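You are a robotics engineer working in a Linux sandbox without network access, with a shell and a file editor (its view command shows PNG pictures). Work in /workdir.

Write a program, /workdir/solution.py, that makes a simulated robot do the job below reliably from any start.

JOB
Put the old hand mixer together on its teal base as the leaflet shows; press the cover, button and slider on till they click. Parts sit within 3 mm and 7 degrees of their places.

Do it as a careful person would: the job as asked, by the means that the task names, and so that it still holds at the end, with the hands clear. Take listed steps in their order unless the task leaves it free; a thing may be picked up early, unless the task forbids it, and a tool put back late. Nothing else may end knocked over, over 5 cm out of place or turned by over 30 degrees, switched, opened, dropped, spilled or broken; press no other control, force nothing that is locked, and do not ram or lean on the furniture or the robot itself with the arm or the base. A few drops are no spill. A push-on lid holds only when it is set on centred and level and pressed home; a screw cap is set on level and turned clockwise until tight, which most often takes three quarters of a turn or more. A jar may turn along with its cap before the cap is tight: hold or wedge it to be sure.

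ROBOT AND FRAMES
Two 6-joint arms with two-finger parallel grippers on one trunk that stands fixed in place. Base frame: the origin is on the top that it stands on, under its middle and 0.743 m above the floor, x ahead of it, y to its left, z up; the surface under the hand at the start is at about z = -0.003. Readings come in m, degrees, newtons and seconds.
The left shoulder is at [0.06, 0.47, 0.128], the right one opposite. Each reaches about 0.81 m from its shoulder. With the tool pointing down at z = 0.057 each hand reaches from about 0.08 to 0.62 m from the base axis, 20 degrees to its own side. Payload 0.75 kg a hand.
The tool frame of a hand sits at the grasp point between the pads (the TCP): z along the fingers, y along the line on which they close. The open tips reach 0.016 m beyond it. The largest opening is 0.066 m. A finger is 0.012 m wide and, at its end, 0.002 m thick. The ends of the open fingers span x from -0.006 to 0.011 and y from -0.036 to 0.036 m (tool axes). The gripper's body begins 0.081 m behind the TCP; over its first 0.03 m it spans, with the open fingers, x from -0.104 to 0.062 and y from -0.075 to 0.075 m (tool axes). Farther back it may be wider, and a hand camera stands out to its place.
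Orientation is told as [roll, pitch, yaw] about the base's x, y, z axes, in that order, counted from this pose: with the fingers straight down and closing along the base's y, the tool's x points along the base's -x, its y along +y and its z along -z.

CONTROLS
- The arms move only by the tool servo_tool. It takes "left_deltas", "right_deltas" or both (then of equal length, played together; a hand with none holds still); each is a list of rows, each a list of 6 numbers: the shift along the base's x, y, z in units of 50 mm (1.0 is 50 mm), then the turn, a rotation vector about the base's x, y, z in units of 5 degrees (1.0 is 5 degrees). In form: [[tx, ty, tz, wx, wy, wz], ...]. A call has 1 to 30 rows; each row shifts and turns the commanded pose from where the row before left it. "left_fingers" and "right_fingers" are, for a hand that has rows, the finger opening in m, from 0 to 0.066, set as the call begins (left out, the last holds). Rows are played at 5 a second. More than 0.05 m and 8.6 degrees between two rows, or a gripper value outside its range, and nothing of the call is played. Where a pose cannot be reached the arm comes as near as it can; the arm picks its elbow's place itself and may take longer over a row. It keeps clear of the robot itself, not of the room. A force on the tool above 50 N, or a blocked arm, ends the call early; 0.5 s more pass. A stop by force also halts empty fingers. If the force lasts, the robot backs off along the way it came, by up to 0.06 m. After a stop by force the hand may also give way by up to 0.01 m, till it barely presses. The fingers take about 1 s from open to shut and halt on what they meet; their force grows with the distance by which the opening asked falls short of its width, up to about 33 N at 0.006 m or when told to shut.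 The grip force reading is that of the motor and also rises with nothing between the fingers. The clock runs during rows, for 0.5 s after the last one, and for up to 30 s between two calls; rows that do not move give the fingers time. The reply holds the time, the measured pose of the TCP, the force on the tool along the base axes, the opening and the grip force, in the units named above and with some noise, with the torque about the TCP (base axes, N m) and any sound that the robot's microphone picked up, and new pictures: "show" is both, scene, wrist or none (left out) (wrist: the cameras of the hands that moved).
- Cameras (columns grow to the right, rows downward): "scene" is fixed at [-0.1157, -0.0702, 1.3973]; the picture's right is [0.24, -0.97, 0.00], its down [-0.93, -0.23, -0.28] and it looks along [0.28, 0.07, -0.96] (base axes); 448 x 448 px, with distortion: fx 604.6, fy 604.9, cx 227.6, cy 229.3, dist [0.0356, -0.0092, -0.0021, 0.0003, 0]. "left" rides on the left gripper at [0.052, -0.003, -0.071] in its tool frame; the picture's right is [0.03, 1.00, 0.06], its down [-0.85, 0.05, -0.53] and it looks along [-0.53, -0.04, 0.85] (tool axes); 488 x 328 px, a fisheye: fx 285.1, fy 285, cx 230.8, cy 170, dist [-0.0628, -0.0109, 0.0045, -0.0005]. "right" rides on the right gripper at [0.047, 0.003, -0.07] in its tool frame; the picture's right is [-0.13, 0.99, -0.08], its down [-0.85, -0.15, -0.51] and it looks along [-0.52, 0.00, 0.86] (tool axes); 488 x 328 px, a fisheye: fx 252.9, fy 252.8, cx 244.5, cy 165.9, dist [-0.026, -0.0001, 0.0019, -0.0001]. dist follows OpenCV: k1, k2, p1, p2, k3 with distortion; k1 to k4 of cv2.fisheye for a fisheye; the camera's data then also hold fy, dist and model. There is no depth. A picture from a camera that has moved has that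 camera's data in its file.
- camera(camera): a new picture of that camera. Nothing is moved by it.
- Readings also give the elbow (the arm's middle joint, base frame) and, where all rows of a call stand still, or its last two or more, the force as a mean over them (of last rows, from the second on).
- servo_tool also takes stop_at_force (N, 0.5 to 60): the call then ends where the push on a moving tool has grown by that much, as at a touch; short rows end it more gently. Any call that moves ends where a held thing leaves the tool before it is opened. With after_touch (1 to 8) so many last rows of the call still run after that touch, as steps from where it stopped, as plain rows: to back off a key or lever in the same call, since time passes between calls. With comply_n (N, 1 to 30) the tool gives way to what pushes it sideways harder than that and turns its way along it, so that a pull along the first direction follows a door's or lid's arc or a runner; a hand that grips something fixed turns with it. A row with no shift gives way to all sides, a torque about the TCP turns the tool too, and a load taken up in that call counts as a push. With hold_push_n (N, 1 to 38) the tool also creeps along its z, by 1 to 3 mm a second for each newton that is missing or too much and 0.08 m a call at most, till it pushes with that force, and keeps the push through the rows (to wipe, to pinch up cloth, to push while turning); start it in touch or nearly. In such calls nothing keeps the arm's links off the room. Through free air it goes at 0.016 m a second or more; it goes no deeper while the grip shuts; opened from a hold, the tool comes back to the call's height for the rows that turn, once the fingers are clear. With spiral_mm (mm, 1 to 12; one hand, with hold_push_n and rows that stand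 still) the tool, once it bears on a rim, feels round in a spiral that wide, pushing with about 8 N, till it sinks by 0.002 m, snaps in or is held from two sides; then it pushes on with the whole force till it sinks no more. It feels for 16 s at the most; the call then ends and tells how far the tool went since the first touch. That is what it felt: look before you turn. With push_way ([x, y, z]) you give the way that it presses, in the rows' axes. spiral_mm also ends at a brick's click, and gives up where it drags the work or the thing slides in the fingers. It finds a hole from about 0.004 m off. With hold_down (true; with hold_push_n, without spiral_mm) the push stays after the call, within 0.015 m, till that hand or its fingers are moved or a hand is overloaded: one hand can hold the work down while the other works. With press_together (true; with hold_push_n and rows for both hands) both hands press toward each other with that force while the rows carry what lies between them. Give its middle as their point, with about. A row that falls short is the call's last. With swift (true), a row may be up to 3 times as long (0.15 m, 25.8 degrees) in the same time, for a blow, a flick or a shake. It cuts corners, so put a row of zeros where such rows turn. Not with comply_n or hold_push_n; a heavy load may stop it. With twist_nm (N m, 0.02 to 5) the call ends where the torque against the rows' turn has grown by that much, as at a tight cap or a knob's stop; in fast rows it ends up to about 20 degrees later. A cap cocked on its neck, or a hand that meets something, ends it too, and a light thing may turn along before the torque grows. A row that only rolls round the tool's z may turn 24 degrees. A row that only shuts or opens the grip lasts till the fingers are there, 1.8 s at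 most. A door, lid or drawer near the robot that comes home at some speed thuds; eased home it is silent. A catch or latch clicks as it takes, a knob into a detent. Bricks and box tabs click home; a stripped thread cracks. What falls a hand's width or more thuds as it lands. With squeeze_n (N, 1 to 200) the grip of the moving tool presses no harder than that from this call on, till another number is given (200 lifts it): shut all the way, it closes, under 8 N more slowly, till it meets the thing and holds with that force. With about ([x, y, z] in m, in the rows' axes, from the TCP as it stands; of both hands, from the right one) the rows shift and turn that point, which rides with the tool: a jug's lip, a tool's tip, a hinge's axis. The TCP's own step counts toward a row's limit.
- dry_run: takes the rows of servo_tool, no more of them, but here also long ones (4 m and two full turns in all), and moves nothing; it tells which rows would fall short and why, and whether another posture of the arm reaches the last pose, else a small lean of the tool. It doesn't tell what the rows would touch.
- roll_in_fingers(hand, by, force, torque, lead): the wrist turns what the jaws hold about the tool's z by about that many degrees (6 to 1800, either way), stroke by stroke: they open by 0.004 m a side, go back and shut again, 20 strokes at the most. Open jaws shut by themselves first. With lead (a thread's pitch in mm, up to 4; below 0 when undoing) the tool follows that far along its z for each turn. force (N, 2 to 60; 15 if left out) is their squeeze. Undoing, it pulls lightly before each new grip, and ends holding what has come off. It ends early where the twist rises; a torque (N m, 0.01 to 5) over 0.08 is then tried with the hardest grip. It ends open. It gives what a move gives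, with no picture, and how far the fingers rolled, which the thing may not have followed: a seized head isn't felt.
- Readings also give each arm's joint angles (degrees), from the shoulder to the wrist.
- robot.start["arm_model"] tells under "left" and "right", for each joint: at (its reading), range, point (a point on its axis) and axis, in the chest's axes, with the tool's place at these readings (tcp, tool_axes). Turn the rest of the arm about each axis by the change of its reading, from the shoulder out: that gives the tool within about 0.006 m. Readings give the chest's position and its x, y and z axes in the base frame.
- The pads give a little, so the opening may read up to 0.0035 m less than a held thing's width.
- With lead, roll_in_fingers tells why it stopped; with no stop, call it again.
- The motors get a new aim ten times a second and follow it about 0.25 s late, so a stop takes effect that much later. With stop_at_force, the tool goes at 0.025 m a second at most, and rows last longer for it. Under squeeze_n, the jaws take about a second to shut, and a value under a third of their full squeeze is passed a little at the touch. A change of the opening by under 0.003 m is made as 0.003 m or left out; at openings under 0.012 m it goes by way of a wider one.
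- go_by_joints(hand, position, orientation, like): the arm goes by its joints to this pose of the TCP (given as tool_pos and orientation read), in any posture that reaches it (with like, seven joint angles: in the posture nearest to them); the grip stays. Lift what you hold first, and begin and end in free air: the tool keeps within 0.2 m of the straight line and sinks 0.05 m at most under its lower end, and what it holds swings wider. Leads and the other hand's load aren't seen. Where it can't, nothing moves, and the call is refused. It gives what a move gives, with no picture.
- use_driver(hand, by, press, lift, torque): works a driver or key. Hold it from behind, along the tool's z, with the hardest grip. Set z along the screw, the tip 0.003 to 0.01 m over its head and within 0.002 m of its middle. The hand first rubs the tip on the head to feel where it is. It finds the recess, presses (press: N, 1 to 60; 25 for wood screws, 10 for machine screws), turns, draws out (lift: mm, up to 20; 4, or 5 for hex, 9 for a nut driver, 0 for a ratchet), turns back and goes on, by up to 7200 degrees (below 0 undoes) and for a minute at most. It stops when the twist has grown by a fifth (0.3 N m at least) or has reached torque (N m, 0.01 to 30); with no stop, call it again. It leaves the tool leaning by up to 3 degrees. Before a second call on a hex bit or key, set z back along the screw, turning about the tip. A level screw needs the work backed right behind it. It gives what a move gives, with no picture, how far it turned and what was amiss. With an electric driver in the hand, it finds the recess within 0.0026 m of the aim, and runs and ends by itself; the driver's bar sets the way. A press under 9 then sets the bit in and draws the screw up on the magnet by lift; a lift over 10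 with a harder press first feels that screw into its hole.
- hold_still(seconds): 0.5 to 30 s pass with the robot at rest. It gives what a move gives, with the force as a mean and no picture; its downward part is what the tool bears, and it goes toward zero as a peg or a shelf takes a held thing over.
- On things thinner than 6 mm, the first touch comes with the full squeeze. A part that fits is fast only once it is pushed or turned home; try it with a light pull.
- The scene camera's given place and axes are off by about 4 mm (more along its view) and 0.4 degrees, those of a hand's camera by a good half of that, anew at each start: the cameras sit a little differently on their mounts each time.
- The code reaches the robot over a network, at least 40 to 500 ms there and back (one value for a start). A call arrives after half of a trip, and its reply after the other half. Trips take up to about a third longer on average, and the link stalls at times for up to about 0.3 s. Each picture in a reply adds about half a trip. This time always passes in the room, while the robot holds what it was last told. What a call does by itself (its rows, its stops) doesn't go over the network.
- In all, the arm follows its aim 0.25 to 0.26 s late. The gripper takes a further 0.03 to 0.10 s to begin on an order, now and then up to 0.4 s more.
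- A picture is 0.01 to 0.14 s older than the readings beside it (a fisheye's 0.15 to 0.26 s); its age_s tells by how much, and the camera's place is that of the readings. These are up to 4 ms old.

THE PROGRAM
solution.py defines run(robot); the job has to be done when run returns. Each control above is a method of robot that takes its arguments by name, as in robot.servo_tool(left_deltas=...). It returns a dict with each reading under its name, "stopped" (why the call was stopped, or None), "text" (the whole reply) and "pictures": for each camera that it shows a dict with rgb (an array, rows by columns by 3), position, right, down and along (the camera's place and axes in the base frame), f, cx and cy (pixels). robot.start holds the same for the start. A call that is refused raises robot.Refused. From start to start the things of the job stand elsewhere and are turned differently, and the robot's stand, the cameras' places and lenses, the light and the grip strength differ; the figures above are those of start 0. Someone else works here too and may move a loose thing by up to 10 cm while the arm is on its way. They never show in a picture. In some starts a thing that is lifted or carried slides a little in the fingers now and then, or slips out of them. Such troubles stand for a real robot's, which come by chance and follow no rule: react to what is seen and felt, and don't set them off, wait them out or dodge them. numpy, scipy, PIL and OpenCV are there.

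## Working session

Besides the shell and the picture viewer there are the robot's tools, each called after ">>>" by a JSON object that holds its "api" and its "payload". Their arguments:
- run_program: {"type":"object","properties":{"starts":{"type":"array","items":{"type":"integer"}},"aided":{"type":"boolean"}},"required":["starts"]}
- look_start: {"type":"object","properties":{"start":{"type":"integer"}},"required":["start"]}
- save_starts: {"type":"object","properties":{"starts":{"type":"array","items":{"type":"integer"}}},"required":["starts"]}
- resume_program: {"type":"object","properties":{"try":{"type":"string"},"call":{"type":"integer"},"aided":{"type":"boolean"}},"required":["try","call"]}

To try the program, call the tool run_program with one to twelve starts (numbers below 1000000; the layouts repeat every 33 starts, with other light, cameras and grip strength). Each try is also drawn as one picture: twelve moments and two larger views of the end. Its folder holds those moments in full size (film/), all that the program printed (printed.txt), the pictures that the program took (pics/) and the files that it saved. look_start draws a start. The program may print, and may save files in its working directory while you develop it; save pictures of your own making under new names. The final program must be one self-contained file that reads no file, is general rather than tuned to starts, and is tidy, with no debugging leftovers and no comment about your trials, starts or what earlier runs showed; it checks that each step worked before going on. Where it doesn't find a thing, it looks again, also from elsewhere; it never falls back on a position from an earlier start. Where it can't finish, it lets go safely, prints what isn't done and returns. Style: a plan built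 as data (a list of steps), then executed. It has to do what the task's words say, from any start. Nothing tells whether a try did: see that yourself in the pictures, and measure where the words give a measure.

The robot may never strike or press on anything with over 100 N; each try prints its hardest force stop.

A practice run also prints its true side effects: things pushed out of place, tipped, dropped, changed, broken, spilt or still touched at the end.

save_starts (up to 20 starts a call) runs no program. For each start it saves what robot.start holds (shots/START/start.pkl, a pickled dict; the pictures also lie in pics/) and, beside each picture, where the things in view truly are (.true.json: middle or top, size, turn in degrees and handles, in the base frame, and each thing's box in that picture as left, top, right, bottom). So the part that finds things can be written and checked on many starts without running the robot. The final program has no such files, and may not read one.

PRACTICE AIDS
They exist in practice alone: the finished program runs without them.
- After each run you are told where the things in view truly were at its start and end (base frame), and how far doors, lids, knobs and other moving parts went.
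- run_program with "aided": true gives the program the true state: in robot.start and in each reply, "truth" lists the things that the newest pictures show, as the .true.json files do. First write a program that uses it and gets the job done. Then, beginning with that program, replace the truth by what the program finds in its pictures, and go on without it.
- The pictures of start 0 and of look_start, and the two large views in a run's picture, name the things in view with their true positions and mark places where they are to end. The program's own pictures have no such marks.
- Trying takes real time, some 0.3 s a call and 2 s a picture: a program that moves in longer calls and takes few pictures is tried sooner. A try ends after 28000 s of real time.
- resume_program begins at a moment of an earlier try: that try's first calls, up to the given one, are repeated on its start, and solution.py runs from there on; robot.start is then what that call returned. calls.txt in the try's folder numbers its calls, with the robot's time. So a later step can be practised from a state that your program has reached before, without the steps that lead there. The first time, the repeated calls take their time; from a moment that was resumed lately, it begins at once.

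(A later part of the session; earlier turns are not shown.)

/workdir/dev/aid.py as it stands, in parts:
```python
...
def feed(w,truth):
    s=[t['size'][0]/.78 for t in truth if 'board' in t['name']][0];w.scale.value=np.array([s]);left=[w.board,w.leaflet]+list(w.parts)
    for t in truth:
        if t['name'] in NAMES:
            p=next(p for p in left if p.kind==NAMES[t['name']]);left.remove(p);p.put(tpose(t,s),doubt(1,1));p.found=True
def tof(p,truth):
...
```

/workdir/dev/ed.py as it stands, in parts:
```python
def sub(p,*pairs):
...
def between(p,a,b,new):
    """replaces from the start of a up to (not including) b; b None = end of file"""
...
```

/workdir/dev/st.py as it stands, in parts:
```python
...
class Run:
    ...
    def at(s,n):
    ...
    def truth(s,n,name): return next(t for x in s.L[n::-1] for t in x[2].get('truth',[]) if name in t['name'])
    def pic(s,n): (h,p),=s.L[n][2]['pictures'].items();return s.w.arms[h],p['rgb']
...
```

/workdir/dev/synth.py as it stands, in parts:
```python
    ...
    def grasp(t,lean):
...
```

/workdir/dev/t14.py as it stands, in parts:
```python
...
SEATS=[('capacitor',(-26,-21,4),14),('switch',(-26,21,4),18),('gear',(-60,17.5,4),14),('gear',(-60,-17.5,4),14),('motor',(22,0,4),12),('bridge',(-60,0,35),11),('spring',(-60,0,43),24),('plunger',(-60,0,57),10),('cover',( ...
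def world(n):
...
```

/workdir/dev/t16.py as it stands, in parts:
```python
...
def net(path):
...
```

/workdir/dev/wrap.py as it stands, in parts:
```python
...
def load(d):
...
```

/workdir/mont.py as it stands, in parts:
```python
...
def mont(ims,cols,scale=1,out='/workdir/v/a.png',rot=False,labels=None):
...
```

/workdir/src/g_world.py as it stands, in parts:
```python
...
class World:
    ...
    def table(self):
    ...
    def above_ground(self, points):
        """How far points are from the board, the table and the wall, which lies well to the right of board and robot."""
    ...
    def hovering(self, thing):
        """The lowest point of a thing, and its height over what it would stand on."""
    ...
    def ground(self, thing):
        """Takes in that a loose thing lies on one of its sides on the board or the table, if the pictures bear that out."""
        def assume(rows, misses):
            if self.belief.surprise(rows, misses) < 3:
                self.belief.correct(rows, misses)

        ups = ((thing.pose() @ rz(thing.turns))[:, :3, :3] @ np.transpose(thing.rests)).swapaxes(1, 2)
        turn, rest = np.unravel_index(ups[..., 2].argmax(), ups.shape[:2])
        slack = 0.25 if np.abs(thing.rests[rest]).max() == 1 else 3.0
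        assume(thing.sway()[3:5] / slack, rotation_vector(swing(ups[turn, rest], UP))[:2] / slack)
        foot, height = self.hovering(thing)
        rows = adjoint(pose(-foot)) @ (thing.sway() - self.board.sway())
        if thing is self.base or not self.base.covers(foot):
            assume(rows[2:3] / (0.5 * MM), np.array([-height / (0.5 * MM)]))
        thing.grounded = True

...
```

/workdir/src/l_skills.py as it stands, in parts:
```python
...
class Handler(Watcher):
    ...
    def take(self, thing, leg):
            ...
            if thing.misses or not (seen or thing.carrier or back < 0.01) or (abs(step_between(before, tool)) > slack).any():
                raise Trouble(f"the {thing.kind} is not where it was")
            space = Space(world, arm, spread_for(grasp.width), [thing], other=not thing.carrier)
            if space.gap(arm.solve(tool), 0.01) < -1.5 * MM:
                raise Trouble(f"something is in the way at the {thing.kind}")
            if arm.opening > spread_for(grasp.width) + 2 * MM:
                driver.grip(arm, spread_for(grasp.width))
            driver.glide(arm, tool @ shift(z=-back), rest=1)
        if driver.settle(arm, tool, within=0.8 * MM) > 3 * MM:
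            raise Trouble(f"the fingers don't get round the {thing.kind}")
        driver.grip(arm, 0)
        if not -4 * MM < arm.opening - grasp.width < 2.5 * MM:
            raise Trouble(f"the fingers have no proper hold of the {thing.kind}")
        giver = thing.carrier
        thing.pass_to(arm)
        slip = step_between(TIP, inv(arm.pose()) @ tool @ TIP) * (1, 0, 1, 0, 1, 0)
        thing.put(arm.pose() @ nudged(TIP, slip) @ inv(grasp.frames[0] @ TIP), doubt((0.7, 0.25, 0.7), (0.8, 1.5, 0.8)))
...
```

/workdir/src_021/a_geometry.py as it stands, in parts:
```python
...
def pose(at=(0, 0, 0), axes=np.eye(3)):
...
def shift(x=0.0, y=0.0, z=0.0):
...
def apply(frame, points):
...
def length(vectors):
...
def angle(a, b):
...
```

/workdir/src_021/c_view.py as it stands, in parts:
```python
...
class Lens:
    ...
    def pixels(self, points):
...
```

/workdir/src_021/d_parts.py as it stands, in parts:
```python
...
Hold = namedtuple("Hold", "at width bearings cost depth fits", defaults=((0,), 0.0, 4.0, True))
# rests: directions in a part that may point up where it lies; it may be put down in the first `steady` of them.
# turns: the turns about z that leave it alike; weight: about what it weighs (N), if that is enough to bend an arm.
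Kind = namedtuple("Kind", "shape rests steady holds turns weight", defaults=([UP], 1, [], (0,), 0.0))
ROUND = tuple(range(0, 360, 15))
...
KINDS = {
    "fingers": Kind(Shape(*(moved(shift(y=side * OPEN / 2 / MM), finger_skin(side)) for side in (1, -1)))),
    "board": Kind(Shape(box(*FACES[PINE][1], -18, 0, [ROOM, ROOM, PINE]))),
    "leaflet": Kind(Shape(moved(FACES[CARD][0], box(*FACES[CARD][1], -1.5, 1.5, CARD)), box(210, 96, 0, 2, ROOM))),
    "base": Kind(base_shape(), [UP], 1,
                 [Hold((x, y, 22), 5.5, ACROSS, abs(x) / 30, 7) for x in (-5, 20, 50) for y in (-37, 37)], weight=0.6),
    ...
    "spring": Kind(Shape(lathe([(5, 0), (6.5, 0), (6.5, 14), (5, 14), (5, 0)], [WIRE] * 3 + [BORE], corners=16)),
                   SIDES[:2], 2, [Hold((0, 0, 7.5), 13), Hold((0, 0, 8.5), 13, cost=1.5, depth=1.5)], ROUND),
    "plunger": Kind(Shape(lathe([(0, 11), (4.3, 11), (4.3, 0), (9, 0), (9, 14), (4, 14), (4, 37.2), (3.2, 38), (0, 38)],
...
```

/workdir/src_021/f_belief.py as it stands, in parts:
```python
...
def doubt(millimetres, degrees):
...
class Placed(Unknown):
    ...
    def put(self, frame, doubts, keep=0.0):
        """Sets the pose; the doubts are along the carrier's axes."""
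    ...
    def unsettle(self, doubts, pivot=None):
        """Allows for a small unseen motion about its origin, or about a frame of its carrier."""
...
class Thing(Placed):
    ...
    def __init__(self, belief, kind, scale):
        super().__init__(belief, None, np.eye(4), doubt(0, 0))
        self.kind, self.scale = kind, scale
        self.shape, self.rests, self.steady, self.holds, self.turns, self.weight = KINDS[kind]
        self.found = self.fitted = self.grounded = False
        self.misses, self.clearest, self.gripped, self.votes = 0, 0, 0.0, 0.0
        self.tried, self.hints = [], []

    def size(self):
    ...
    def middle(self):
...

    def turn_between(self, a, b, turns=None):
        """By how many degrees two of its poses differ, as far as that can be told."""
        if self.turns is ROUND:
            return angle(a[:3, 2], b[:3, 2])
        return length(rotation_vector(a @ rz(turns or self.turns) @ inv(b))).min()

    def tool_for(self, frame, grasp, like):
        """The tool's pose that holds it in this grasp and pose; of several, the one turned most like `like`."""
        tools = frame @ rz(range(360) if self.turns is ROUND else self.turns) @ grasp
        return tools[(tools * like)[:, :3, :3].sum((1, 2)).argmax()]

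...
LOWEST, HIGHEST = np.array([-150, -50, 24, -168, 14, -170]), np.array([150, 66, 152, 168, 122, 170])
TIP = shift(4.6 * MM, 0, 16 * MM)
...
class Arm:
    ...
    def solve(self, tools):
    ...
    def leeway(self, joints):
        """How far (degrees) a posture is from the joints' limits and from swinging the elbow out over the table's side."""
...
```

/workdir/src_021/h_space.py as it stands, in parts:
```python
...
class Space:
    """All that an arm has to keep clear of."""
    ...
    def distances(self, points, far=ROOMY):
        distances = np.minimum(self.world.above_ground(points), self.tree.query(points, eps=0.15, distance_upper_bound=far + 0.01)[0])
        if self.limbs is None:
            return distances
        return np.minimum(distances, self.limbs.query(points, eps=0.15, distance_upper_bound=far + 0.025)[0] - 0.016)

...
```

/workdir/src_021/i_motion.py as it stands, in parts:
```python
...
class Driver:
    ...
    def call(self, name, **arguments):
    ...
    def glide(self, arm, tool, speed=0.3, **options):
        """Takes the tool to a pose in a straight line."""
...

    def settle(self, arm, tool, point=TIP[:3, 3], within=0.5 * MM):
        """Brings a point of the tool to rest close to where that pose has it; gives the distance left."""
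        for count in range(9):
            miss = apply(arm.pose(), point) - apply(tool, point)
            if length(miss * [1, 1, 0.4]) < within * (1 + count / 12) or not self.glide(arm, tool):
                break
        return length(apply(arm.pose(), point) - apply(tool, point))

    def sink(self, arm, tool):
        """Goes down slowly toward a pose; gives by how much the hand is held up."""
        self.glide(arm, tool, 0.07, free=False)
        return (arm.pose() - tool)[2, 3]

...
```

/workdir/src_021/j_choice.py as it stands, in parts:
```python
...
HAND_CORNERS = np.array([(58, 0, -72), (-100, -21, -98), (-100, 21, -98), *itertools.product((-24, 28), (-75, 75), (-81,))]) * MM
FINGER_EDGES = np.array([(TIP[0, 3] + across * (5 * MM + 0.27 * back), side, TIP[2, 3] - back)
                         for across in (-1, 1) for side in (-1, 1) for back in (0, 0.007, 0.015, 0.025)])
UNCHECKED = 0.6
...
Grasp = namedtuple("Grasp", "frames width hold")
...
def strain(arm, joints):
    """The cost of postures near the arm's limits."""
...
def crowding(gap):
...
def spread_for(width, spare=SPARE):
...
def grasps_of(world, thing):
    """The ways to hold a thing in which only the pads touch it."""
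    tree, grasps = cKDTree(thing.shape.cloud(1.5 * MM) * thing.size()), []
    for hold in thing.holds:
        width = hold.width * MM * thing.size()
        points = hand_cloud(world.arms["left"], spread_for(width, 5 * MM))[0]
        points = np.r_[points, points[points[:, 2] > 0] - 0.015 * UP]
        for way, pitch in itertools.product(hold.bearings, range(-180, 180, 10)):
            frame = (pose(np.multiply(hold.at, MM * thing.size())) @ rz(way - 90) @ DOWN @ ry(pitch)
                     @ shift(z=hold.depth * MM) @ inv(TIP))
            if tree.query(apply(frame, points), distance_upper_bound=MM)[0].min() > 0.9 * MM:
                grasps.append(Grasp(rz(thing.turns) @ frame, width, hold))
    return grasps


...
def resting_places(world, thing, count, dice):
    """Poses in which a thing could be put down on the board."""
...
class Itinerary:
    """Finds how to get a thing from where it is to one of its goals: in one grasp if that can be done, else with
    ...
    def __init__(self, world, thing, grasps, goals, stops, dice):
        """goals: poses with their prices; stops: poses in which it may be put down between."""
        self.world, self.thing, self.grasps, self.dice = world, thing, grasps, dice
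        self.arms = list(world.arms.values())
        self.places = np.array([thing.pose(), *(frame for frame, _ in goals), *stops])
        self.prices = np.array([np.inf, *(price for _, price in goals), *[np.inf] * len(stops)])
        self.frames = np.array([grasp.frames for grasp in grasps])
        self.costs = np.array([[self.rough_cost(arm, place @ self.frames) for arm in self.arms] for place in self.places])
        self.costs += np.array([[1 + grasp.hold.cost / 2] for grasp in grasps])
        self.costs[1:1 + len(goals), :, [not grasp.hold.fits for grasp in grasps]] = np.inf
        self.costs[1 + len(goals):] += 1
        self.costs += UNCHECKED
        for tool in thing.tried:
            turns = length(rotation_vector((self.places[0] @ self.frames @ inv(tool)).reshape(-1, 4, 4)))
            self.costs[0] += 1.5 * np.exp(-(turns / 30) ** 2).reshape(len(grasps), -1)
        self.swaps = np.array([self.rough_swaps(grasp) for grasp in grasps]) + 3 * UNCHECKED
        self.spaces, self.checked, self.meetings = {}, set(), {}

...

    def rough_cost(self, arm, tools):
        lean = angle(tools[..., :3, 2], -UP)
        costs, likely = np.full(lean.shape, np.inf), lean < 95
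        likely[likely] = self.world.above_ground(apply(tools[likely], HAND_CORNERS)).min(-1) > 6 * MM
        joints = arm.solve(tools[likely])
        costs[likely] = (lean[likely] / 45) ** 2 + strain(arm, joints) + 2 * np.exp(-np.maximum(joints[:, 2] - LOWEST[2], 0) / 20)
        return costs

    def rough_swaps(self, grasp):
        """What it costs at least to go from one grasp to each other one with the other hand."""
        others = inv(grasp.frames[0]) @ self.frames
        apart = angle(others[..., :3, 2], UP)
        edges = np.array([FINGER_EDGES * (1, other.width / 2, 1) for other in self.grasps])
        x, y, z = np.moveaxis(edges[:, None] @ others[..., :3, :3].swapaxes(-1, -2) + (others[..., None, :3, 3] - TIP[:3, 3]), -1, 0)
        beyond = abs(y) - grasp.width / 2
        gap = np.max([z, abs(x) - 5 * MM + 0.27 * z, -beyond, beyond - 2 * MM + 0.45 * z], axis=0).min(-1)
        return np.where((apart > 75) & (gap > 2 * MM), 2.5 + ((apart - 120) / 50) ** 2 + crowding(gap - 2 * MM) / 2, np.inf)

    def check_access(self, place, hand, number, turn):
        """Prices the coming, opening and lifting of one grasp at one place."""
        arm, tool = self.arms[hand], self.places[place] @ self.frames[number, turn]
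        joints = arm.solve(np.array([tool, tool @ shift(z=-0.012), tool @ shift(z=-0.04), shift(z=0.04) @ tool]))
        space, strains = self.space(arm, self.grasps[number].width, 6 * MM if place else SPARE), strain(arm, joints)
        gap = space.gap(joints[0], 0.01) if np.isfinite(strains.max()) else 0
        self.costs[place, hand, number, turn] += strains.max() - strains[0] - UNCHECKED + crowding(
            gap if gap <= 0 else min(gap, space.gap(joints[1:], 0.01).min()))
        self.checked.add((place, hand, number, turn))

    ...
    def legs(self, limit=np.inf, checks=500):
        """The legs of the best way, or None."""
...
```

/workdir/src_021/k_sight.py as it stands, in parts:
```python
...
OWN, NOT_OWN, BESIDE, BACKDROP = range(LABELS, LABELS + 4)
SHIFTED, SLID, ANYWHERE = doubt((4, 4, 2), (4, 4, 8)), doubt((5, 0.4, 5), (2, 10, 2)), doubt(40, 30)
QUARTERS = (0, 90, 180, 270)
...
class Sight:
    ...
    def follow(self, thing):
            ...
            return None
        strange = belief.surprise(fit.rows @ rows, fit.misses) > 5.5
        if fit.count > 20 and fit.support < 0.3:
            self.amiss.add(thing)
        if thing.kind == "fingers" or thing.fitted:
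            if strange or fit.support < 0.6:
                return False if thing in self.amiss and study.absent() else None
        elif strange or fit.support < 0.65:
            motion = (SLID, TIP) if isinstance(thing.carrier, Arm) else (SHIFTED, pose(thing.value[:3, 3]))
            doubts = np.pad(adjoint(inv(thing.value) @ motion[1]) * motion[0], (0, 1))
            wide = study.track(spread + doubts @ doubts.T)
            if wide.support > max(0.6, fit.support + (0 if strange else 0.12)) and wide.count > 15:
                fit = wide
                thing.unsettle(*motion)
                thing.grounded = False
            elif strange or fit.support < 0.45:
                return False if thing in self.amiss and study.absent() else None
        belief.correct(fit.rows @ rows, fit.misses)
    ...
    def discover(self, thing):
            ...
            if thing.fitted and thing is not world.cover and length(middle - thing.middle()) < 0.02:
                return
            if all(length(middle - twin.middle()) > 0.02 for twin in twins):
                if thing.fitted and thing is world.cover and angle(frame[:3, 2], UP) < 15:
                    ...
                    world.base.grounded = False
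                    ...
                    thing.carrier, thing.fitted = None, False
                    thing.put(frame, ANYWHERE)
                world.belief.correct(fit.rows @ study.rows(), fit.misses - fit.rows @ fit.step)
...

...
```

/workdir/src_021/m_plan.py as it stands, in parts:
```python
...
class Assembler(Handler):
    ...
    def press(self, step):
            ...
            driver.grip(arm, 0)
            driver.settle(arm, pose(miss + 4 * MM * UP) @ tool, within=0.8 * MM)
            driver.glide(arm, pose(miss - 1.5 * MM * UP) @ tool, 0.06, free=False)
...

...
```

```bash
cd /workdir/dev; cat > zoom.py <<'E'
"""zoom.py weights name run call... : crops round the true place of a thing (picture | labels)"""
from st import *
from t16 import net
N=net(sys.argv[1]);ims=[];labs=[]
for x in sys.argv[3:]:
    if '_' in x: R=Run(x);continue
    n=next(k for k in range(int(x),len(R.L)) if R.L[k][1].get('call')=='camera');w=R.at(n);a,rgb=R.pic(n);t=R.truth(n,sys.argv[2]);s=apply(inv(a.camera.pose()),np.array(t['centre']));c=tuple(a.lens.pixels(s).astype(float));h=int(max(1.0*max(t['size']),.03)*a.lens.focal[0]/length(s))
    L=PAL[cv2.resize(N(rgb).transpose(1,2,0),None,fx=2,fy=2).argmax(2)].astype(np.uint8)
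    ims.append(np.concatenate([cv2.resize(cv2.getRectSubPix(np.ascontiguousarray(i),(2*h,2*h),c),(180,180),interpolation=cv2.INTER_CUBIC) for i in(rgb[...,::-1],L)]));labs.append(f'{n} {length(s)*1000:.0f}')
mont(ims,7,1,labels=labs)
E
python3 zoom.py ../data/w4.npy spring 021_start222 263 265 268 270 272 276 280 021_start227 345 347 349 351 353 357 362; cd ..; python3 tab.py "eject spring" | awk '$1==24||$1==25||$1==29||$1==32' | cut -c1-160;  python3 tab.py "pine work board" | awk '$1==24||$1==25||$1==29||$1==32' | cut -c1-160
```

```text
(no output)
```

View /workdir/v/a.png

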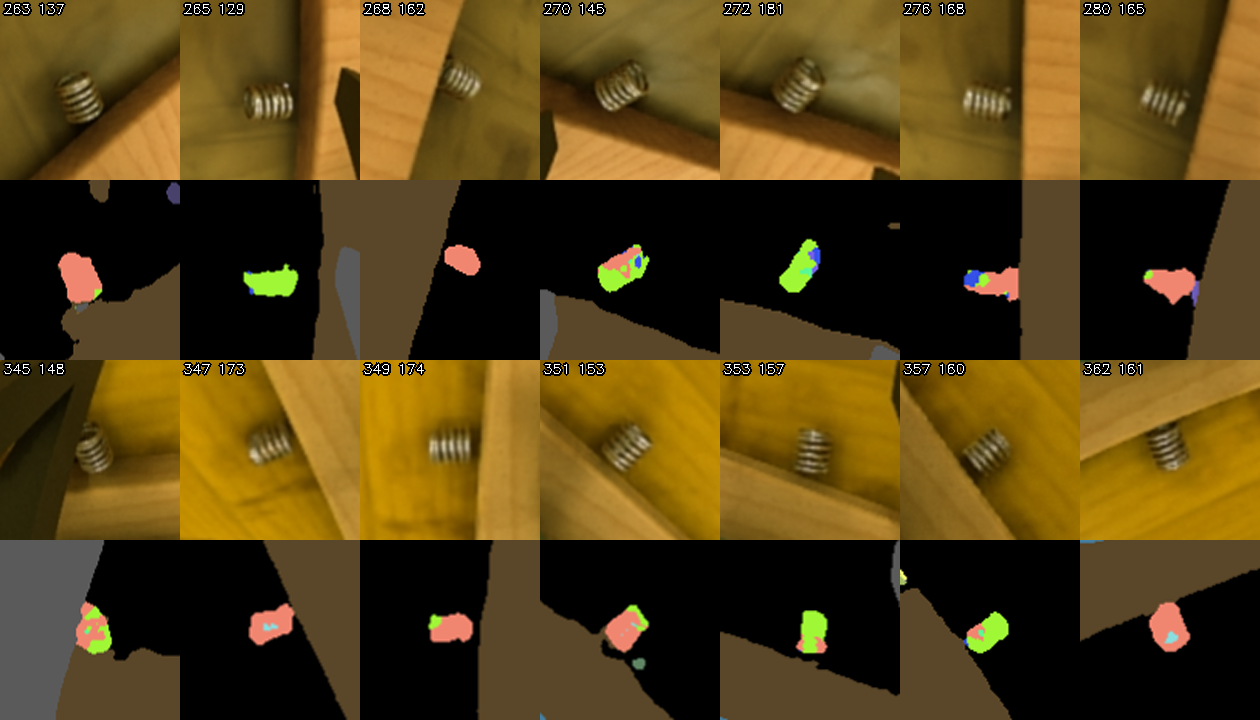

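```bash
cd /workdir/dev; cat autolabel.py | cut -c1-260; cat ../tab.py | cut -c1-200
```

```text
"""dev: labels the pictures of aided runs from truth + fitted calibration. usage: autolabel.py weights rundirs..."""
from label import *
from k_sight import *
from t16 import net
from wrap import load
import glob
cv2.setNumThreads(1)
def shots(d):
    L=load(d);last=L[0][2];out=[]
    for n,(tag,k,r,b) in enumerate(L[1:],1):
        if 'left_tool_pos' in r: last=r
        if tag=='belief': out[-1][6]=b
        out+=[[h,p['rgb'],last,r['truth'],n,tag,[]] for h,p in r.get('pictures',{}).items() if h!='scene']
    return L[0][2],out
def segments(w,start,S):
    """per picture: part -> segment (dict with truth list, pictures)"""
    cur={};per=[]
    for i,T in enumerate([start['truth']]+[s[3] for s in S]):
        for name,kind in NAMES.items():
            ts=[t for t in T if t['name']==name];ps=[p for p in w.parts if p.kind==kind]
            if not ps or not ts: continue
            ps=min(itertools.permutations(ps,len(ts)),key=lambda q:sum(length(np.subtract(cur[p]['t']['centre'],t['centre']))**.5 if p in cur else .15 for p,t in zip(q,ts)))
            for p,t in zip(ps,ts):
                o=cur.get(p,{}).get('t')
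                if not o or abs(np.subtract(o['centre'],t['centre'])).sum()>.0015 or abs(o['tilt']-t['tilt'])>1 or (p.turns is not ROUND and abs(o['yaw']-t['yaw'])>(p.shape.radius<.05)):
                    cur[p]=dict(t=t,pics=[],part=p)
                    if not o:
                        for x in per: x[p]=cur[p]
                if i: cur[p]['pics'].append(i-1)
        per.append(dict(cur))
    return per[1:]
def options(p,t,s):
    out=[];tl=t['tilt'];sp=np.arange(0,360,.5)
    if tl>177: out=[rz(t['yaw'])@rx(180)]
    elif p.turns is ROUND: out=rz(range(0,360,5 if tl>12 else 30))@ry(tl)
    else:
        for az in t['yaw']+(np.arange(0,360,10) if tl<60 else np.add.outer([90,-90],[0,-2,2,-4,4,-7,7,-10,10,-15,15,-20,20] if p.kind=='cover' else [0]).ravel()):
            f=rz(az)@ry(tl);x=(f@rz(sp))[:,:2,0];out.append(f@rz(sp[abs((bearing(*x.T)-t['yaw']+180)%360-180).argmin()]) if(az-t['yaw'])%180!=90 else rz(t['yaw'])@rx(tl*(1 if(az-t['yaw'])%360>180 else -1)))
        if tl>=60 and p.kind!='cover': out+=[rz(t['yaw']+a+(b if abs(tl-90)<3 else 0))@ry(k*tl) for a in(0,180) for k in(1,-1) for b in(range(0,180,6) if abs(tl-90)<3 else[0])]
    return pose(t['centre'])@np.array(out)@pose(-mid(p.kind)*s)
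def solve(N,d):
    start,S=shots(d);w=World(start);feed(w,start['truth']);s=w.base.size();w.scale.loosen(np.eye(1)*1e-3,0);per=segments(w,start,S);cams={};C={};w.board.put(w.board.value,doubt(0,0))
    def sight(i,rough):
        h,rgb,r,*_=S[i]
        for a in w.arms.values(): a.read(r)
        return Sight(w,w.arms[h],N(rgb),rough)
    for ps in(0,1,2):
        now={}
        for i in range(len(S)):
            if ps==0 and i>40: break
            X=sight(i,(4,1.5,1)[ps])
            for p in w.parts:
                g=per[i].get(p);p.found=bool(g) and(ps>0 or g['t']['tilt']<2)
                if p.found and now.get(p) is not g:
                    t=g['t'];now[p]=g;p.put(g.get('pose',tpose(t,s)),doubt((.6,.4,.2)[ps],.4 if t['tilt']<1 or ps==2 else min(t['tilt'],2)))
            if X.arm.opening>.0656 and ps<2 and i<40: X.follow(w.fingers[X.arm])
            res={}
            for p in w.parts:
                if p.found and i in per[i][p]['pics']:
                    st=Study(X,p);rows=st.rows();f=st.track(rows@w.belief.spread@rows.T)
                    if f.count:
                        su=w.belief.surprise(f.rows@rows,f.misses);res[p]=(f.support,su,f.count)
                        if f.support>.4 and su<5: w.belief.correct(f.rows@rows,f.misses)
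            if ps==1:
                for p,g in now.items(): g['pose']=p.pose()
            if ps==2: yield w,X,i,S[i],res,per[i]
        if ps==0:
            for i,x in enumerate(S): w.arms[x[0]].read(x[2]);cams[i]=w.arms[x[0]].camera.pose()
            for g in {id(g):g for x in per for g in x.values()}.values():
                t,p=g['t'],g['part']
                B=[b[2] for i in g['pics'] for b in S[i][6] if b[0]==p.kind and b[1] and(b[3] or t['tilt']<12) and length(apply(b[2],mid(p.kind)*s)-t['centre'])<.009 and abs(angle(b[2][:3,2],UP)-t['tilt'])<3]
                if B and t['tilt']>0: g['pose']=pose(t['centre'],B[-1][:3,:3])@pose(-mid(p.kind)*s);g['sure']=1
                elif t['tilt']>2:
                    F=options(p,t,s);sc=np.zeros(len(F));g['sure']=0
                    for i in sorted(g['pics'],key=lambda i:length(cams[i][:3,3]-t['centre']))[:5]:
                        X=sight(i,1);E=inv(cams[i]);m=apply(E,np.array(t['centre']));gr=np.moveaxis(np.indices((21,21))-10,0,-1).reshape(-1,2)*p.shape.radius/10
                        rays=unit(m+gr@swing(UP,m).T[:2]);rays=rays[X.arm.lens.shows(rays)];px=X.arm.lens.pixels(rays);Study(X,p);gain=X.read(OWN,px)/2-1.5*X.read(BACKDROP,px)
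                        for k,f in enumerate(F): _,b,l,_=cast([(p.shape,E@p.sized(f))],rays);sc[k]+=((X.read(l,px)+gain)*(b==0)).sum()/length(m)
                        g['sure']+=X.read(OWN,px).sum()/length(m)
                    g['pose']=F[sc.argmax()];g['sure']=sc.max()/(g['sure']+100)
if __name__=='__main__':
    N=net(sys.argv[1])
    for d in sys.argv[2:]:
        name=os.path.basename(d.rstrip('/'));sup=[];bad=0;crops={};os.system(f'rm -rf /workdir/data/real/{name}')
        for w,X,i,x,res,seg in solve(N,d):
            un={}
            for p,g in seg.items():
                r=res.get(p,(.5,0,0))
                if g['t']['tilt']>2 and g['sure']<.15: un[p]=-12
                elif i not in g['pics'] and not(g['pics'] and min(g['pics'])<i<max(g['pics'])): un[p]=-12
                elif r[1]>5 and r[2]>15: un[p]=2
            bad+=sum(p in res for p in un);sup+=list(res.values());lab=label_picture(w,X.arm,unsure=un);store(name,i,x[1],lab)
            for p,r in res.items():
                g=seg[p]
                if g['t']['tilt']>2 and r[2]>g.get('best',0):
                    g['best']=r[2];m=apply(inv(X.arm.camera.pose()),p.middle());k=int(p.shape.radius/length(m)*600)+10
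                    crops[id(g)]=(cv2.resize(cv2.getRectSubPix(over(x[1],lab),(k,k),X.arm.lens.pixels(m)),(180,180)),f"{name[9:]} {p.kind[:4]} {g['sure']:.1f} {r[0]:.1f}")
        pickle.dump(list(crops.values()),open(d+'/crops.pkl','wb'))
        sup=np.array(sup);print(name,i+1,'support',np.percentile(sup[:,0]*100,[10,50,90]),'surprise',np.percentile(sup[:,1],[50,90,99]),'unsure',bad,'/',len(sup),*[a.offsets.value for a in w.arms.values()],flush=True)
        pickle.dump({h:(a.stand.value,a.offsets.value,a.camera.value) for h,a in w.arms.items()},open(d+'/cal.pkl','wb'))
import json,glob,collections
D=collections.defaultdict(list)
for s in list(range(37))+[66,67,68]:
    seen={}
    for f in glob.glob(f'shots/{s}/pics/*.true.json'):
        for t in json.load(open(f))['things']:
            seen[(t['name'],tuple(t['centre']))]=t
    for k,t in sorted(seen.items()): D[k[0]].append((s,t))
import sys
for n in sys.argv[1:]:
    print(n)
    out=[]
    for s,t in D[n]:
        c=[round(x*1000) for x in t['centre']]
        out.append(f"{s}:{c[0]},{c[1]},{c[2]} y{t['yaw']:.0f} t{t['tilt']}")
    print(' | '.join(out))
    print(' sizes',collections.Counter(tuple(round(x*1000) for x in t['size']) for s,t in D[n]))
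print(D.keys(), set(k for n in D for s,t in D[n] for k in t))
```

```bash
cd /workdir/dev; cat > lab.sh <<'E'
#!/bin/bash
# lab.sh weights run-prefix
cd /workdir/dev; ls -d ../runs/$2* | xargs -P2 -n1 python3 autolabel.py $1 2>&1 | cut -c1-110 | tail -14
E
chmod +x lab.sh; time ./lab.sh ../data/w4.npy 021; python3 crops.py ../runs/021_start222 ../runs/021_start227; cd ..;  python3 tab.py "eject spring" | tr '|' '\n' | grep t90; cat dev/crops.py; cat dev/t14.py | cut -c1-250
```

```text
021_start200 12 support [46.2 75.5 86.8] surprise [1.3 2.  2.2] unsure 0 / 65 [ 0.2 -0.1 -0.2 -0.3 -1.7 -1.3] 
021_start207 42 support [24.5 73.4 90. ] surprise [1.5 2.2 2.9] unsure 0 / 212 [ 0.5 -0.  -0.  -1.5  0.2  2.6]
021_start201 183 support [19.2 64.4 84.7] surprise [1.5 2.3 3.5] unsure 1 / 909 [-0.7  0.1 -0.2  2.4 -1.8 -4.3
021_start222 237 support [ 3.8 61.4 84.8] surprise [1.4 2.2 3. ] unsure 0 / 941 [-0.1 -0.8  0.5  0.2 -0.4 -0.4
021_start225 173 support [20.3 65.8 86.3] surprise [1.4 2.1 3.2] unsure 0 / 824 [ 0.1 -0.2 -0.1 -0.2  0.8  0.5
021_start227 314 support [ 8.2 60.8 84.4] surprise [1.4 2.  2.6] unsure 0 / 1838 [ 0.3 -0.1 -0.4 -0.5 -1.8 -2.
 24:333,-394,-4 y177 t90 
 25:184,-35,2 y-90 t90 
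 29:214,12,5 y80 t90 
 32:198,95,5 y87 t90 
import sys,pickle;sys.path.insert(0,'/workdir')
from mont import mont
C=[c for d in sys.argv[1:] for c in pickle.load(open(d+'/crops.pkl','rb'))][:48];mont([c[0] for c in C],8,labels=[c[1] for c in C])
from aid import *
from j_choice import *
import json,glob
SEATS=[('capacitor',(-26,-21,4),14),('switch',(-26,21,4),18),('gear',(-60,17.5,4),14),('gear',(-60,-17.5,4),14),('motor',(22,0,4),12),('bridge',(-60,0,35),11),('spring',(-60,0,43),24),('plunger',(-60,0,57),10),('cover',(0,0,26),20),('slider',(-26,21,
def world(n):
    st=pickle.load(open(f'/workdir/shots/{n}/start.pkl','rb'));T={}
    for f in glob.glob(f'/workdir/shots/{n}/pics/*.true.json'):
        j=json.load(open(f));j=j['things'] if isinstance(j,dict) else j
        for t in j: T[t['name'],tuple(t['centre'])]=t
    w=World(st);feed(w,list(T.values()));return w
if __name__=='__main__':
  for n in map(int,sys.argv[1:]):
    w=world(n);s=w.base.size();out=[]
    for kind,at,depth in SEATS:
        p=next(p for p in w.parts if p.kind==kind and not p.fitted);seat=w.base.pose()@pose(np.array(at)*MM*s);t0=time.process_time()
        if p.found:
            G=grasps_of(w,p);dice=np.random.default_rng(0)
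            for cnt,lim in((0,7),(80,np.inf)):
                I=Itinerary(w,p,G,[(seat,0)],resting_places(w,p,cnt,dice) if cnt else [],dice);L=I.legs(lim)
                if L: break
            d=''.join(l.arm.hand[0]+('>' if l.hands_over else '.') for l in L) if L else 'NONE'
            if len(d)>2: out.append(f"{kind[:4]}{round(angle(p.pose()[:3,2],UP))}:{d}{I.cost:.0f}/{time.process_time()-t0:.0f}s/{len(I.checked)}+{len(I.meetings)}")
        p.put(seat,doubt(1,1));p.fitted=p.found=True
    print(n,' '.join(out),flush=True)
real	2m37.578s
user	4m13.419s
sys	0m1.467s
```

```bash
cd /workdir/dev; cat > crops.py <<'E'
"""crops.py [kind] rundirs"""
import sys,pickle;sys.path.insert(0,'/workdir')
from mont import mont
K=[a for a in sys.argv[1:] if '/' not in a]
C=[c for d in sys.argv[1:] if '/' in d for c in pickle.load(open(d+'/crops.pkl','rb')) if not K or any(k in c[1] for k in K)][:21];mont([c[0] for c in C],7,labels=[c[1] for c in C])
E
python3 crops.py spri cove ../runs/021_start22[257] ../runs/021_start201; sed -i 's/p.put(tpose(t,s),doubt(1,1));p.found=True/p.put(tpose(t,s),doubt(1,1));p.found=True;p.clearest=1/' aid.py; python3 t14.py 24 25 29 32; sed -n '/def batch/,/^def /p;/^def sample/,/^def /p' train.py | cut -c1-240 | head -40
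```

```text
24 spri90:NONEinf/2s/513+0 cove121:r>l.7/1s/4+3 butt180:r>l.10/2s/120+11
25 gear90:l>r.6/1s/55+1 gear116:l>r.6/0s/6+1 spri90:NONE14/3s/1099+0 cove139:r>l.7/1s/2+1
29 spri90:NONE15/3s/1393+0 cove121:r>l.8/1s/4+3 slid0:l.l.11/1s/292+0
32 spri90:NONE15/3s/1351+0 cove139:r>l.7/1s/2+1
```

View /workdir/v/a.png

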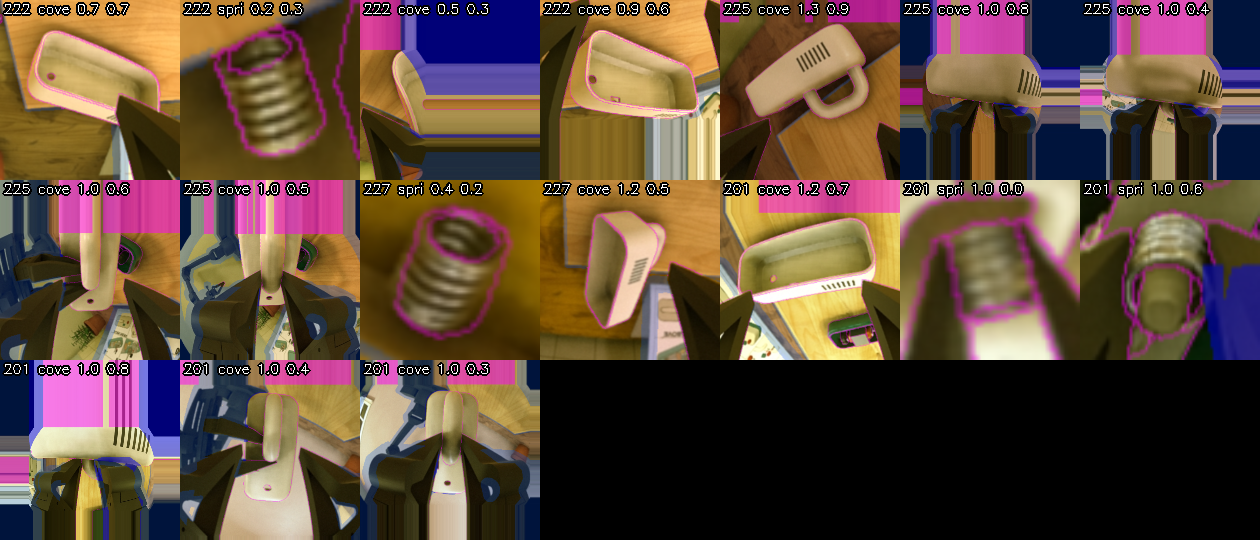

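```bash
cd /workdir; (nohup python3 dev/train.py data/w5.npy 9000 0.003 data/w4.npy 0.75 > /tmp/tr.txt 2>&1 &) ; cd dev; cat > /tmp/w.py <<'E'
import sys;sys.path.insert(0,'/workdir/dev')
from t14 import *
for n in(24,25,29,32):
    w=world(n);s=w.base.size()
    for kind,at,depth in SEATS[:7]:
        p=next(p for p in w.parts if p.kind==kind and not p.fitted);seat=w.base.pose()@pose(np.array(at)*MM*s)
        if kind!='spring': p.put(seat,doubt(1,1));p.fitted=p.found=True;p.clearest=1
    for f in(0,1):
        G=grasps_of(w,p);dice=np.random.default_rng(0);I=Itinerary(w,p,G,[(seat,0)],[],dice);L=I.legs()
        print(n,p.pose()[:3,2],apply(inv(w.board.pose()),p.middle())/MM,np.array([390,155])*s,len(G),round(I.cost,1),[(l.arm.hand,round(angle(l.start[:3,2],-UP)),round(angle(l.end[:3,2],-UP)),l.grasp.hold.depth) for l in L or []],np.isfinite(I.costs).sum((1,2,3)),np.sort(I.costs[0].ravel())[:3])
        p.value=p.value@shift(z=14*MM*s)@rx(180)
E
python3 /tmp/w.py
```

```text
24 [0.1 1.  0. ] [374.1 -21.8 -11.5] [367.  145.9] 72 inf [] [ 104 1027] [1.7 1.7 1.7]
24 [-0.1 -1.  -0. ] [374.1 -21.8 -11.5] [367.  145.9] 72 9.4 [('right', 30, 60, 1.5)] [  95 1017] [1.7 1.7 1.7]
25 [-1. -0.  0.] [ -24.4 -165.5  -11.9] [384.5 152.8] 72 inf [] [184 751] [1.7 1.7 1.7]
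25 [ 1.  0. -0.] [ -24.4 -165.5  -11.9] [384.5 152.8] 72 inf [] [228 797] [1.7 1.7 1.7]
29 [ 1.  -0.2  0. ] [ -17.5 -156.1  -10.3] [361.  143.5] 72 inf [] [242 816] [1.7 1.7 1.7]
29 [-1.   0.2 -0. ] [ -17.5 -156.1  -10.3] [361.  143.5] 72 8.5 [('left', 30, 60, 1.5)] [214 788] [1.7 1.7 1.7]
32 [ 1.  -0.1  0. ] [ -69.1 -158.2  -10.5] [369.  146.7] 72 inf [] [199 798] [1.6 1.6 1.7]
32 [-1.   0.1 -0. ] [ -69.1 -158.2  -10.5] [369.  146.7] 72 8.3 [('left', 30, 60, 1.5)] [177 777] [1.6 1.6 1.7]
```

```bash
cd /workdir/dev; cat /tmp/tr.txt; ps aux | grep -c "[t]rain.py"; cat > /tmp/w.py <<'E'
import sys;sys.path.insert(0,'/workdir/dev')
from t14 import *
for n in(25,29):
    w=world(n);s=w.base.size()
    for kind,at,depth in SEATS[:7]:
        p=next(p for p in w.parts if p.kind==kind and not p.fitted);seat=w.base.pose()@pose(np.array(at)*MM*s)
        if kind!='spring': p.put(seat,doubt(1,1));p.fitted=p.found=True;p.clearest=1
    if p.pose()[0,2]>0: p.value=p.value@shift(z=14*MM*s)@rx(180)
    G=grasps_of(w,p);dice=np.random.default_rng(0)
    for a in w.arms.values():
        S=Space(w,a,spread_for(G[0].width),[p],other=False);out=[]
        for g in G:
            T=p.pose()@g.frames;k=abs(T[:,2,1])<.1
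            for t in T[k]:
                if t[2,2]<-.3 and t[0,2]>0: out.append(f'{g.hold.depth:.0f}/{angle(t[:3,2],-UP):.0f}{"+-"[int(t[2,0]<0)]}:{S.gap(a.solve(t))/MM:.0f},{a.leeway(a.solve(t)):.0f}')
        print(n,a.hand,*out)
    I=Itinerary(w,p,G,[(seat,0)],resting_places(w,p,80,dice),dice);L=I.legs(checks=2000);print(I.cost,len(I.checked),[(l.arm.hand,round(angle(l.start[:3,2],-UP)),round(angle(l.end[:3,2],-UP)),l.grasp.hold.depth) for l in L or []])
E
python3 /tmp/w.py
```

```text
224128
50 [0.505 0.298] 10
1000 [0.688 0.386] 144
3
25 left 4/10+:-0,27 4/20+:-2,27 4/30+:-5,26 4/40+:-11,24 4/50+:-11,21 4/60+:-36,17 4/70+:-64,12 4/70-:-27,14 4/60-:-13,18 4/50-:-15,22 4/40-:-14,25 4/30-:-1,27 4/20-:-1,27 4/10-:-0,27 4/0-:-1,26 2/10+:2,28 2/20+:-3,28 2/30+:-6,26 2/40+:-12,24 2/50+:-13,21 2/60+:-34,17 2/70+:-63,12 2/70-:-26,14 2/60-:-14,18 2/50-:-15,22 2/40-:-12,25 2/30-:-1,27 2/20-:1,28 2/10-:2,27 2/0-:1,26
25 right 4/10+:-0,39 4/20+:-2,39 4/30+:-6,38 4/40+:-12,35 4/50+:-13,31 4/60+:-36,27 4/70+:-64,22 4/70-:-25,23 4/60-:-13,28 4/50-:-14,32 4/40-:-10,36 4/30-:-1,38 4/20-:-1,39 4/10-:-0,39 4/0-:-1,38 2/10+:2,40 2/20+:-3,39 2/30+:-7,38 2/40+:-14,35 2/50+:-12,32 2/60+:-34,27 2/70+:-63,22 2/70-:-24,23 2/60-:-13,28 2/50-:-14,33 2/40-:-12,36 2/30-:-3,38 2/20-:1,39 2/10-:2,39 2/0-:1,38
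15.059951843669824 2203 [('right', 0, 0, 1.5), ('right', 30, 60, 1.5)]
29 left 4/0+:1,34 4/10+:0,36 4/20+:-0,37 4/30+:-1,37 4/40+:-5,36 4/50+:-9,33 4/60+:-35,29 4/70+:-64,24 4/70-:-27,26 4/60-:-12,30 4/50-:-3,34 4/40-:-1,36 4/30-:-1,37 4/20-:-0,37 4/10-:0,35 4/0-:-1,33 2/0+:3,34 2/10+:3,36 2/20+:2,37 2/30+:1,37 2/40+:-3,36 2/50+:-10,33 2/60+:-34,29 2/70+:-63,24 2/70-:-26,26 2/60-:-9,30 2/50-:-4,34 2/40-:1,36 2/30-:1,38 2/20-:2,37 2/10-:3,36 2/0-:1,33
29 right 4/0+:1,29 4/10+:0,29 4/20+:-0,29 4/30+:-1,27 4/40+:-5,24 4/50+:-12,21 4/60+:-35,16 4/70+:-64,12 4/70-:-26,13 4/60-:-11,17 4/50-:-13,21 4/40-:-1,25 4/30-:-1,27 4/20-:-0,29 4/10-:0,29 4/0-:-1,29 2/0+:3,29 2/10+:3,30 2/20+:2,29 2/30+:1,27 2/40+:-7,24 2/50+:-13,21 2/60+:-34,16 2/70+:-63,11 2/70-:-25,13 2/60-:-12,17 2/50-:-11,22 2/40-:-1,25 2/30-:1,28 2/20-:2,29 2/10-:3,30 2/0-:1,29
8.455231221020039 261 [('left', 30, 60, 1.5)]
```

```bash
cd /workdir/dev; cat > /tmp/e5.py <<'E'
import sys;sys.path.insert(0,'/workdir/dev')
from ed import *
sub('d_parts.py',
('''# turns: the turns about z that leave it alike; weight: about what it weighs (N), if that is enough to bend an arm.
Kind = namedtuple("Kind", "shape rests steady holds turns weight", defaults=([UP], 1, [], (0,), 0.0))''',
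'''# turns: the turns about z that leave it alike; weight: about what it weighs (N), if that is enough to bend an arm;
# reversible: whether it is the same from both ends.
Kind = namedtuple("Kind", "shape rests steady holds turns weight reversible", defaults=([UP], 1, [], (0,), 0.0, False))'''),
('Hold((0, 0, 8.5), 13, cost=1.5, depth=1.5)], ROUND)','Hold((0, 0, 8.5), 13, cost=1.0, depth=2.3)], ROUND, reversible=True)'))
sub('f_belief.py',
('self.turns, self.weight = KINDS[kind]','self.turns, self.weight, self.reversible = KINDS[kind]'),
('''            return angle(a[:3, 2], b[:3, 2])
''','''            return angle((a @ self.likenesses([0]))[:, :3, 2], b[:3, 2]).min()
'''),
('''    def turn_between(self''','''    def likenesses(self, turns):
        """These turns about z as frames, and the same with its ends swapped if that leaves it alike."""
        swapped = shift(z=2 * self.shape.middle[2] * self.size()) @ rx(180)
        return np.r_[rz(turns), rz(turns) @ swapped] if self.reversible else rz(turns)

    def turn_between(self'''),
('tools = frame @ rz(range(360) if','tools = frame @ self.likenesses(range(360) if'))
sub('h_space.py',('np.minimum(self.world.above_ground(points), self.tree','np.minimum(self.world.above_ground(points) + MM, self.tree'))
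sub('j_choice.py',
('Grasp(rz(thing.turns) @ frame','Grasp(thing.likenesses(thing.turns) @ frame'),
('''        self.costs = np.array([[self.rough_cost(arm, place @ self.frames) for arm in self.arms] for place in self.places])
''','''        self.guesses = np.array([self.guess_crowding(place @ self.frames) for place in self.places])
        self.costs = np.array([[self.rough_cost(arm, place @ self.frames, guess) for arm in self.arms]
                               for place, guess in zip(self.places, self.guesses)])
'''),
('''        self.costs[1 + len(goals):] += 1
        self.costs += UNCHECKED
''','''        self.costs[1:, :, :, len(thing.turns):] = np.inf
        self.costs[1 + len(goals):] += 1
'''),
('strains[0] - UNCHECKED + crowding(','strains[0] - self.guesses[place, number, turn] + crowding('))
between('j_choice.py','    def rough_cost(','    def rough_swaps','''    def guess_crowding(self, tools):
        """What the lack of room is likely to cost in each grasp, going by the ground alone."""
        guesses, likely = np.full(tools.shape[:2], np.inf), angle(tools[..., :3, 2], -UP) < 95
        likely[likely] = self.world.above_ground(apply(tools[likely], HAND_CORNERS)).min(-1) > 6 * MM
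        edges = np.array([FINGER_EDGES[::2] * (1, grasp.width / 2 + 4 * MM, 1) for grasp in self.grasps])[likely.nonzero()[0]]
        guesses[likely] = UNCHECKED + crowding(self.world.above_ground(apply(tools[likely], edges)).min(-1))
        return guesses

    @staticmethod
    def rough_cost(arm, tools, guesses):
        costs, likely = guesses.copy(), np.isfinite(guesses)
        joints, lean = arm.solve(tools[likely]), angle(tools[likely][:, :3, 2], -UP)
        costs[likely] += (lean / 45) ** 2 + strain(arm, joints) + 2 * np.exp(-np.maximum(joints[:, 2] - LOWEST[2], 0) / 20)
        return costs

''')
between('i_motion.py','    def settle(','    def sink','''    def settle(self, arm, tool, point=TIP[:3, 3], within=(0.9, 0.9, 1.1)):
        """Brings a point of the tool to rest within about so many mm of where that pose has it; gives the distance left."""
        for count in range(9):
            miss = apply(arm.pose(), point) - apply(tool, point)
            if length(miss / within) < MM * (1 + count / 12) or not self.glide(arm, tool):
                break
        return length(apply(arm.pose(), point) - apply(tool, point))

''')
sub('l_skills.py',('driver.settle(arm, tool, within=0.8 * MM)','driver.settle(arm, tool)'))
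sub('m_plan.py',('@ tool, within=0.8 * MM)','@ tool, within=(0.8, 0.8, 2))'),('thing.value[:3, 3])\n            if driver.sink','thing.value[:3, 3], (0.5, 0.5, 1.3))\n            if driver.sink'))
sub('k_sight.py',('''                    thing.put(frame, ANYWHERE)''','''                    thing.put(frame, ON_THE_GROUND if world.board.found else ANYWHERE)'''),
('SHIFTED, SLID, ANYWHERE = doubt((4, 4, 2), (4, 4, 8)), doubt((5, 0.4, 5), (2, 10, 2)), doubt(40, 30)',
'SHIFTED, SLID = doubt((4, 4, 2), (4, 4, 8)), doubt((5, 0.4, 5), (2, 10, 2))\nANYWHERE, ON_THE_GROUND = doubt(40, 30), doubt((40, 40, 8), 30)'))
sub('g_world.py',('''        foot, height = self.hovering(thing)
        rows =''','''        foot, height = self.hovering(thing)
        if foot[2] < self.table() - 3 * MM:
            thing.unsettle(doubt(-height / MM, 0))
        rows ='''))
E
python3 /tmp/e5.py; sed -i 's/p.put(seat,doubt(1,1));p.fitted=p.found=True$/p.put(seat,doubt(1,1));p.fitted=p.found=True;p.clearest=1/' t14.py; time python3 t14.py $(seq 0 32) | cut -c1-170
```

```text
0 gear116:l>r.7/0s/3+1 cove121:r>l.7/1s/2+1
1 cove121:r>l.8/1s/4+3
2 cove121:r>l.7/1s/2+1
3 cove121:r>l.9/1s/2+1 slid90:l>r.9/0s/22+6
4 gear117:l>r.6/0s/13+1 cove121:r>l.7/1s/2+1
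5 gear116:l>r>l.10/2s/175+25 cove121:r>l.7/1s/3+2 slid180:l>r.10/0s/2+1
6 cove121:r>l.7/1s/2+1
7 brid0:r>l.11/1s/32+7 cove121:r>l.8/1s/7+6 slid90:l.l.16/0s/20+1 butt0:r.l.10/0s/40+0
8 gear116:l>r.7/0s/9+1 gear116:r>l.8/2s/173+21 cove121:r>l.8/1s/2+1
9 
10 cove139:r>l.7/1s/2+1
11 cove121:r>l.9/1s/2+1
12 cove121:r>l.7/1s/5+4
13 slid0:l.r.10/0s/36+0
14 gear116:l>r.6/0s/21+1 slid0:l.r.11/0s/20+0
15 cove121:r>l.8/1s/2+1
16 cove121:r>l.7/1s/2+1
17 cove121:r>l.8/1s/7+6
18 cove121:r>l.8/1s/2+1 slid0:NONEinf/1s/84+0
19 gear90:l>r.6/1s/61+1 gear116:l>r.6/0s/9+1 cove121:r>l>r.9/1s/2+2
20 gear116:l>r.6/0s/6+1 cove121:r>l.7/1s/3+2
21 gear116:l>r.6/0s/8+1 cove136:r>l.7/1s/2+1
22 gear90:r>l.7/1s/102+1 gear90:l>r.6/1s/74+1 cove162:r>l.7/1s/2+1
23 cove121:r>l.7/1s/2+1
24 cove121:r>l.7/1s/4+3 butt180:r>l.9/1s/2+1
25 gear90:l>r.6/1s/66+1 gear116:l>r.5/0s/6+1 spri90:r.r.14/1s/147+0 cove139:r>l.7/1s/2+1
26 cove121:r>l.7/1s/3+2
27 brid108:l>r.6/0s/8+1 cove103:r>l.7/1s/5+4
28 cove121:r>l.7/1s/2+1
29 cove121:r>l.8/1s/4+3
30 gear116:l>r>l.9/3s/283+41 gear117:r>l.6/0s/5+1 cove121:r>l.7/1s/3+2
31 gear116:l>r.6/0s/3+1 cove139:r>l.7/1s/2+1
32 cove139:r>l.7/1s/2+1
real	1m30.252s
user	1m16.907s
sys	0m0.161s
```

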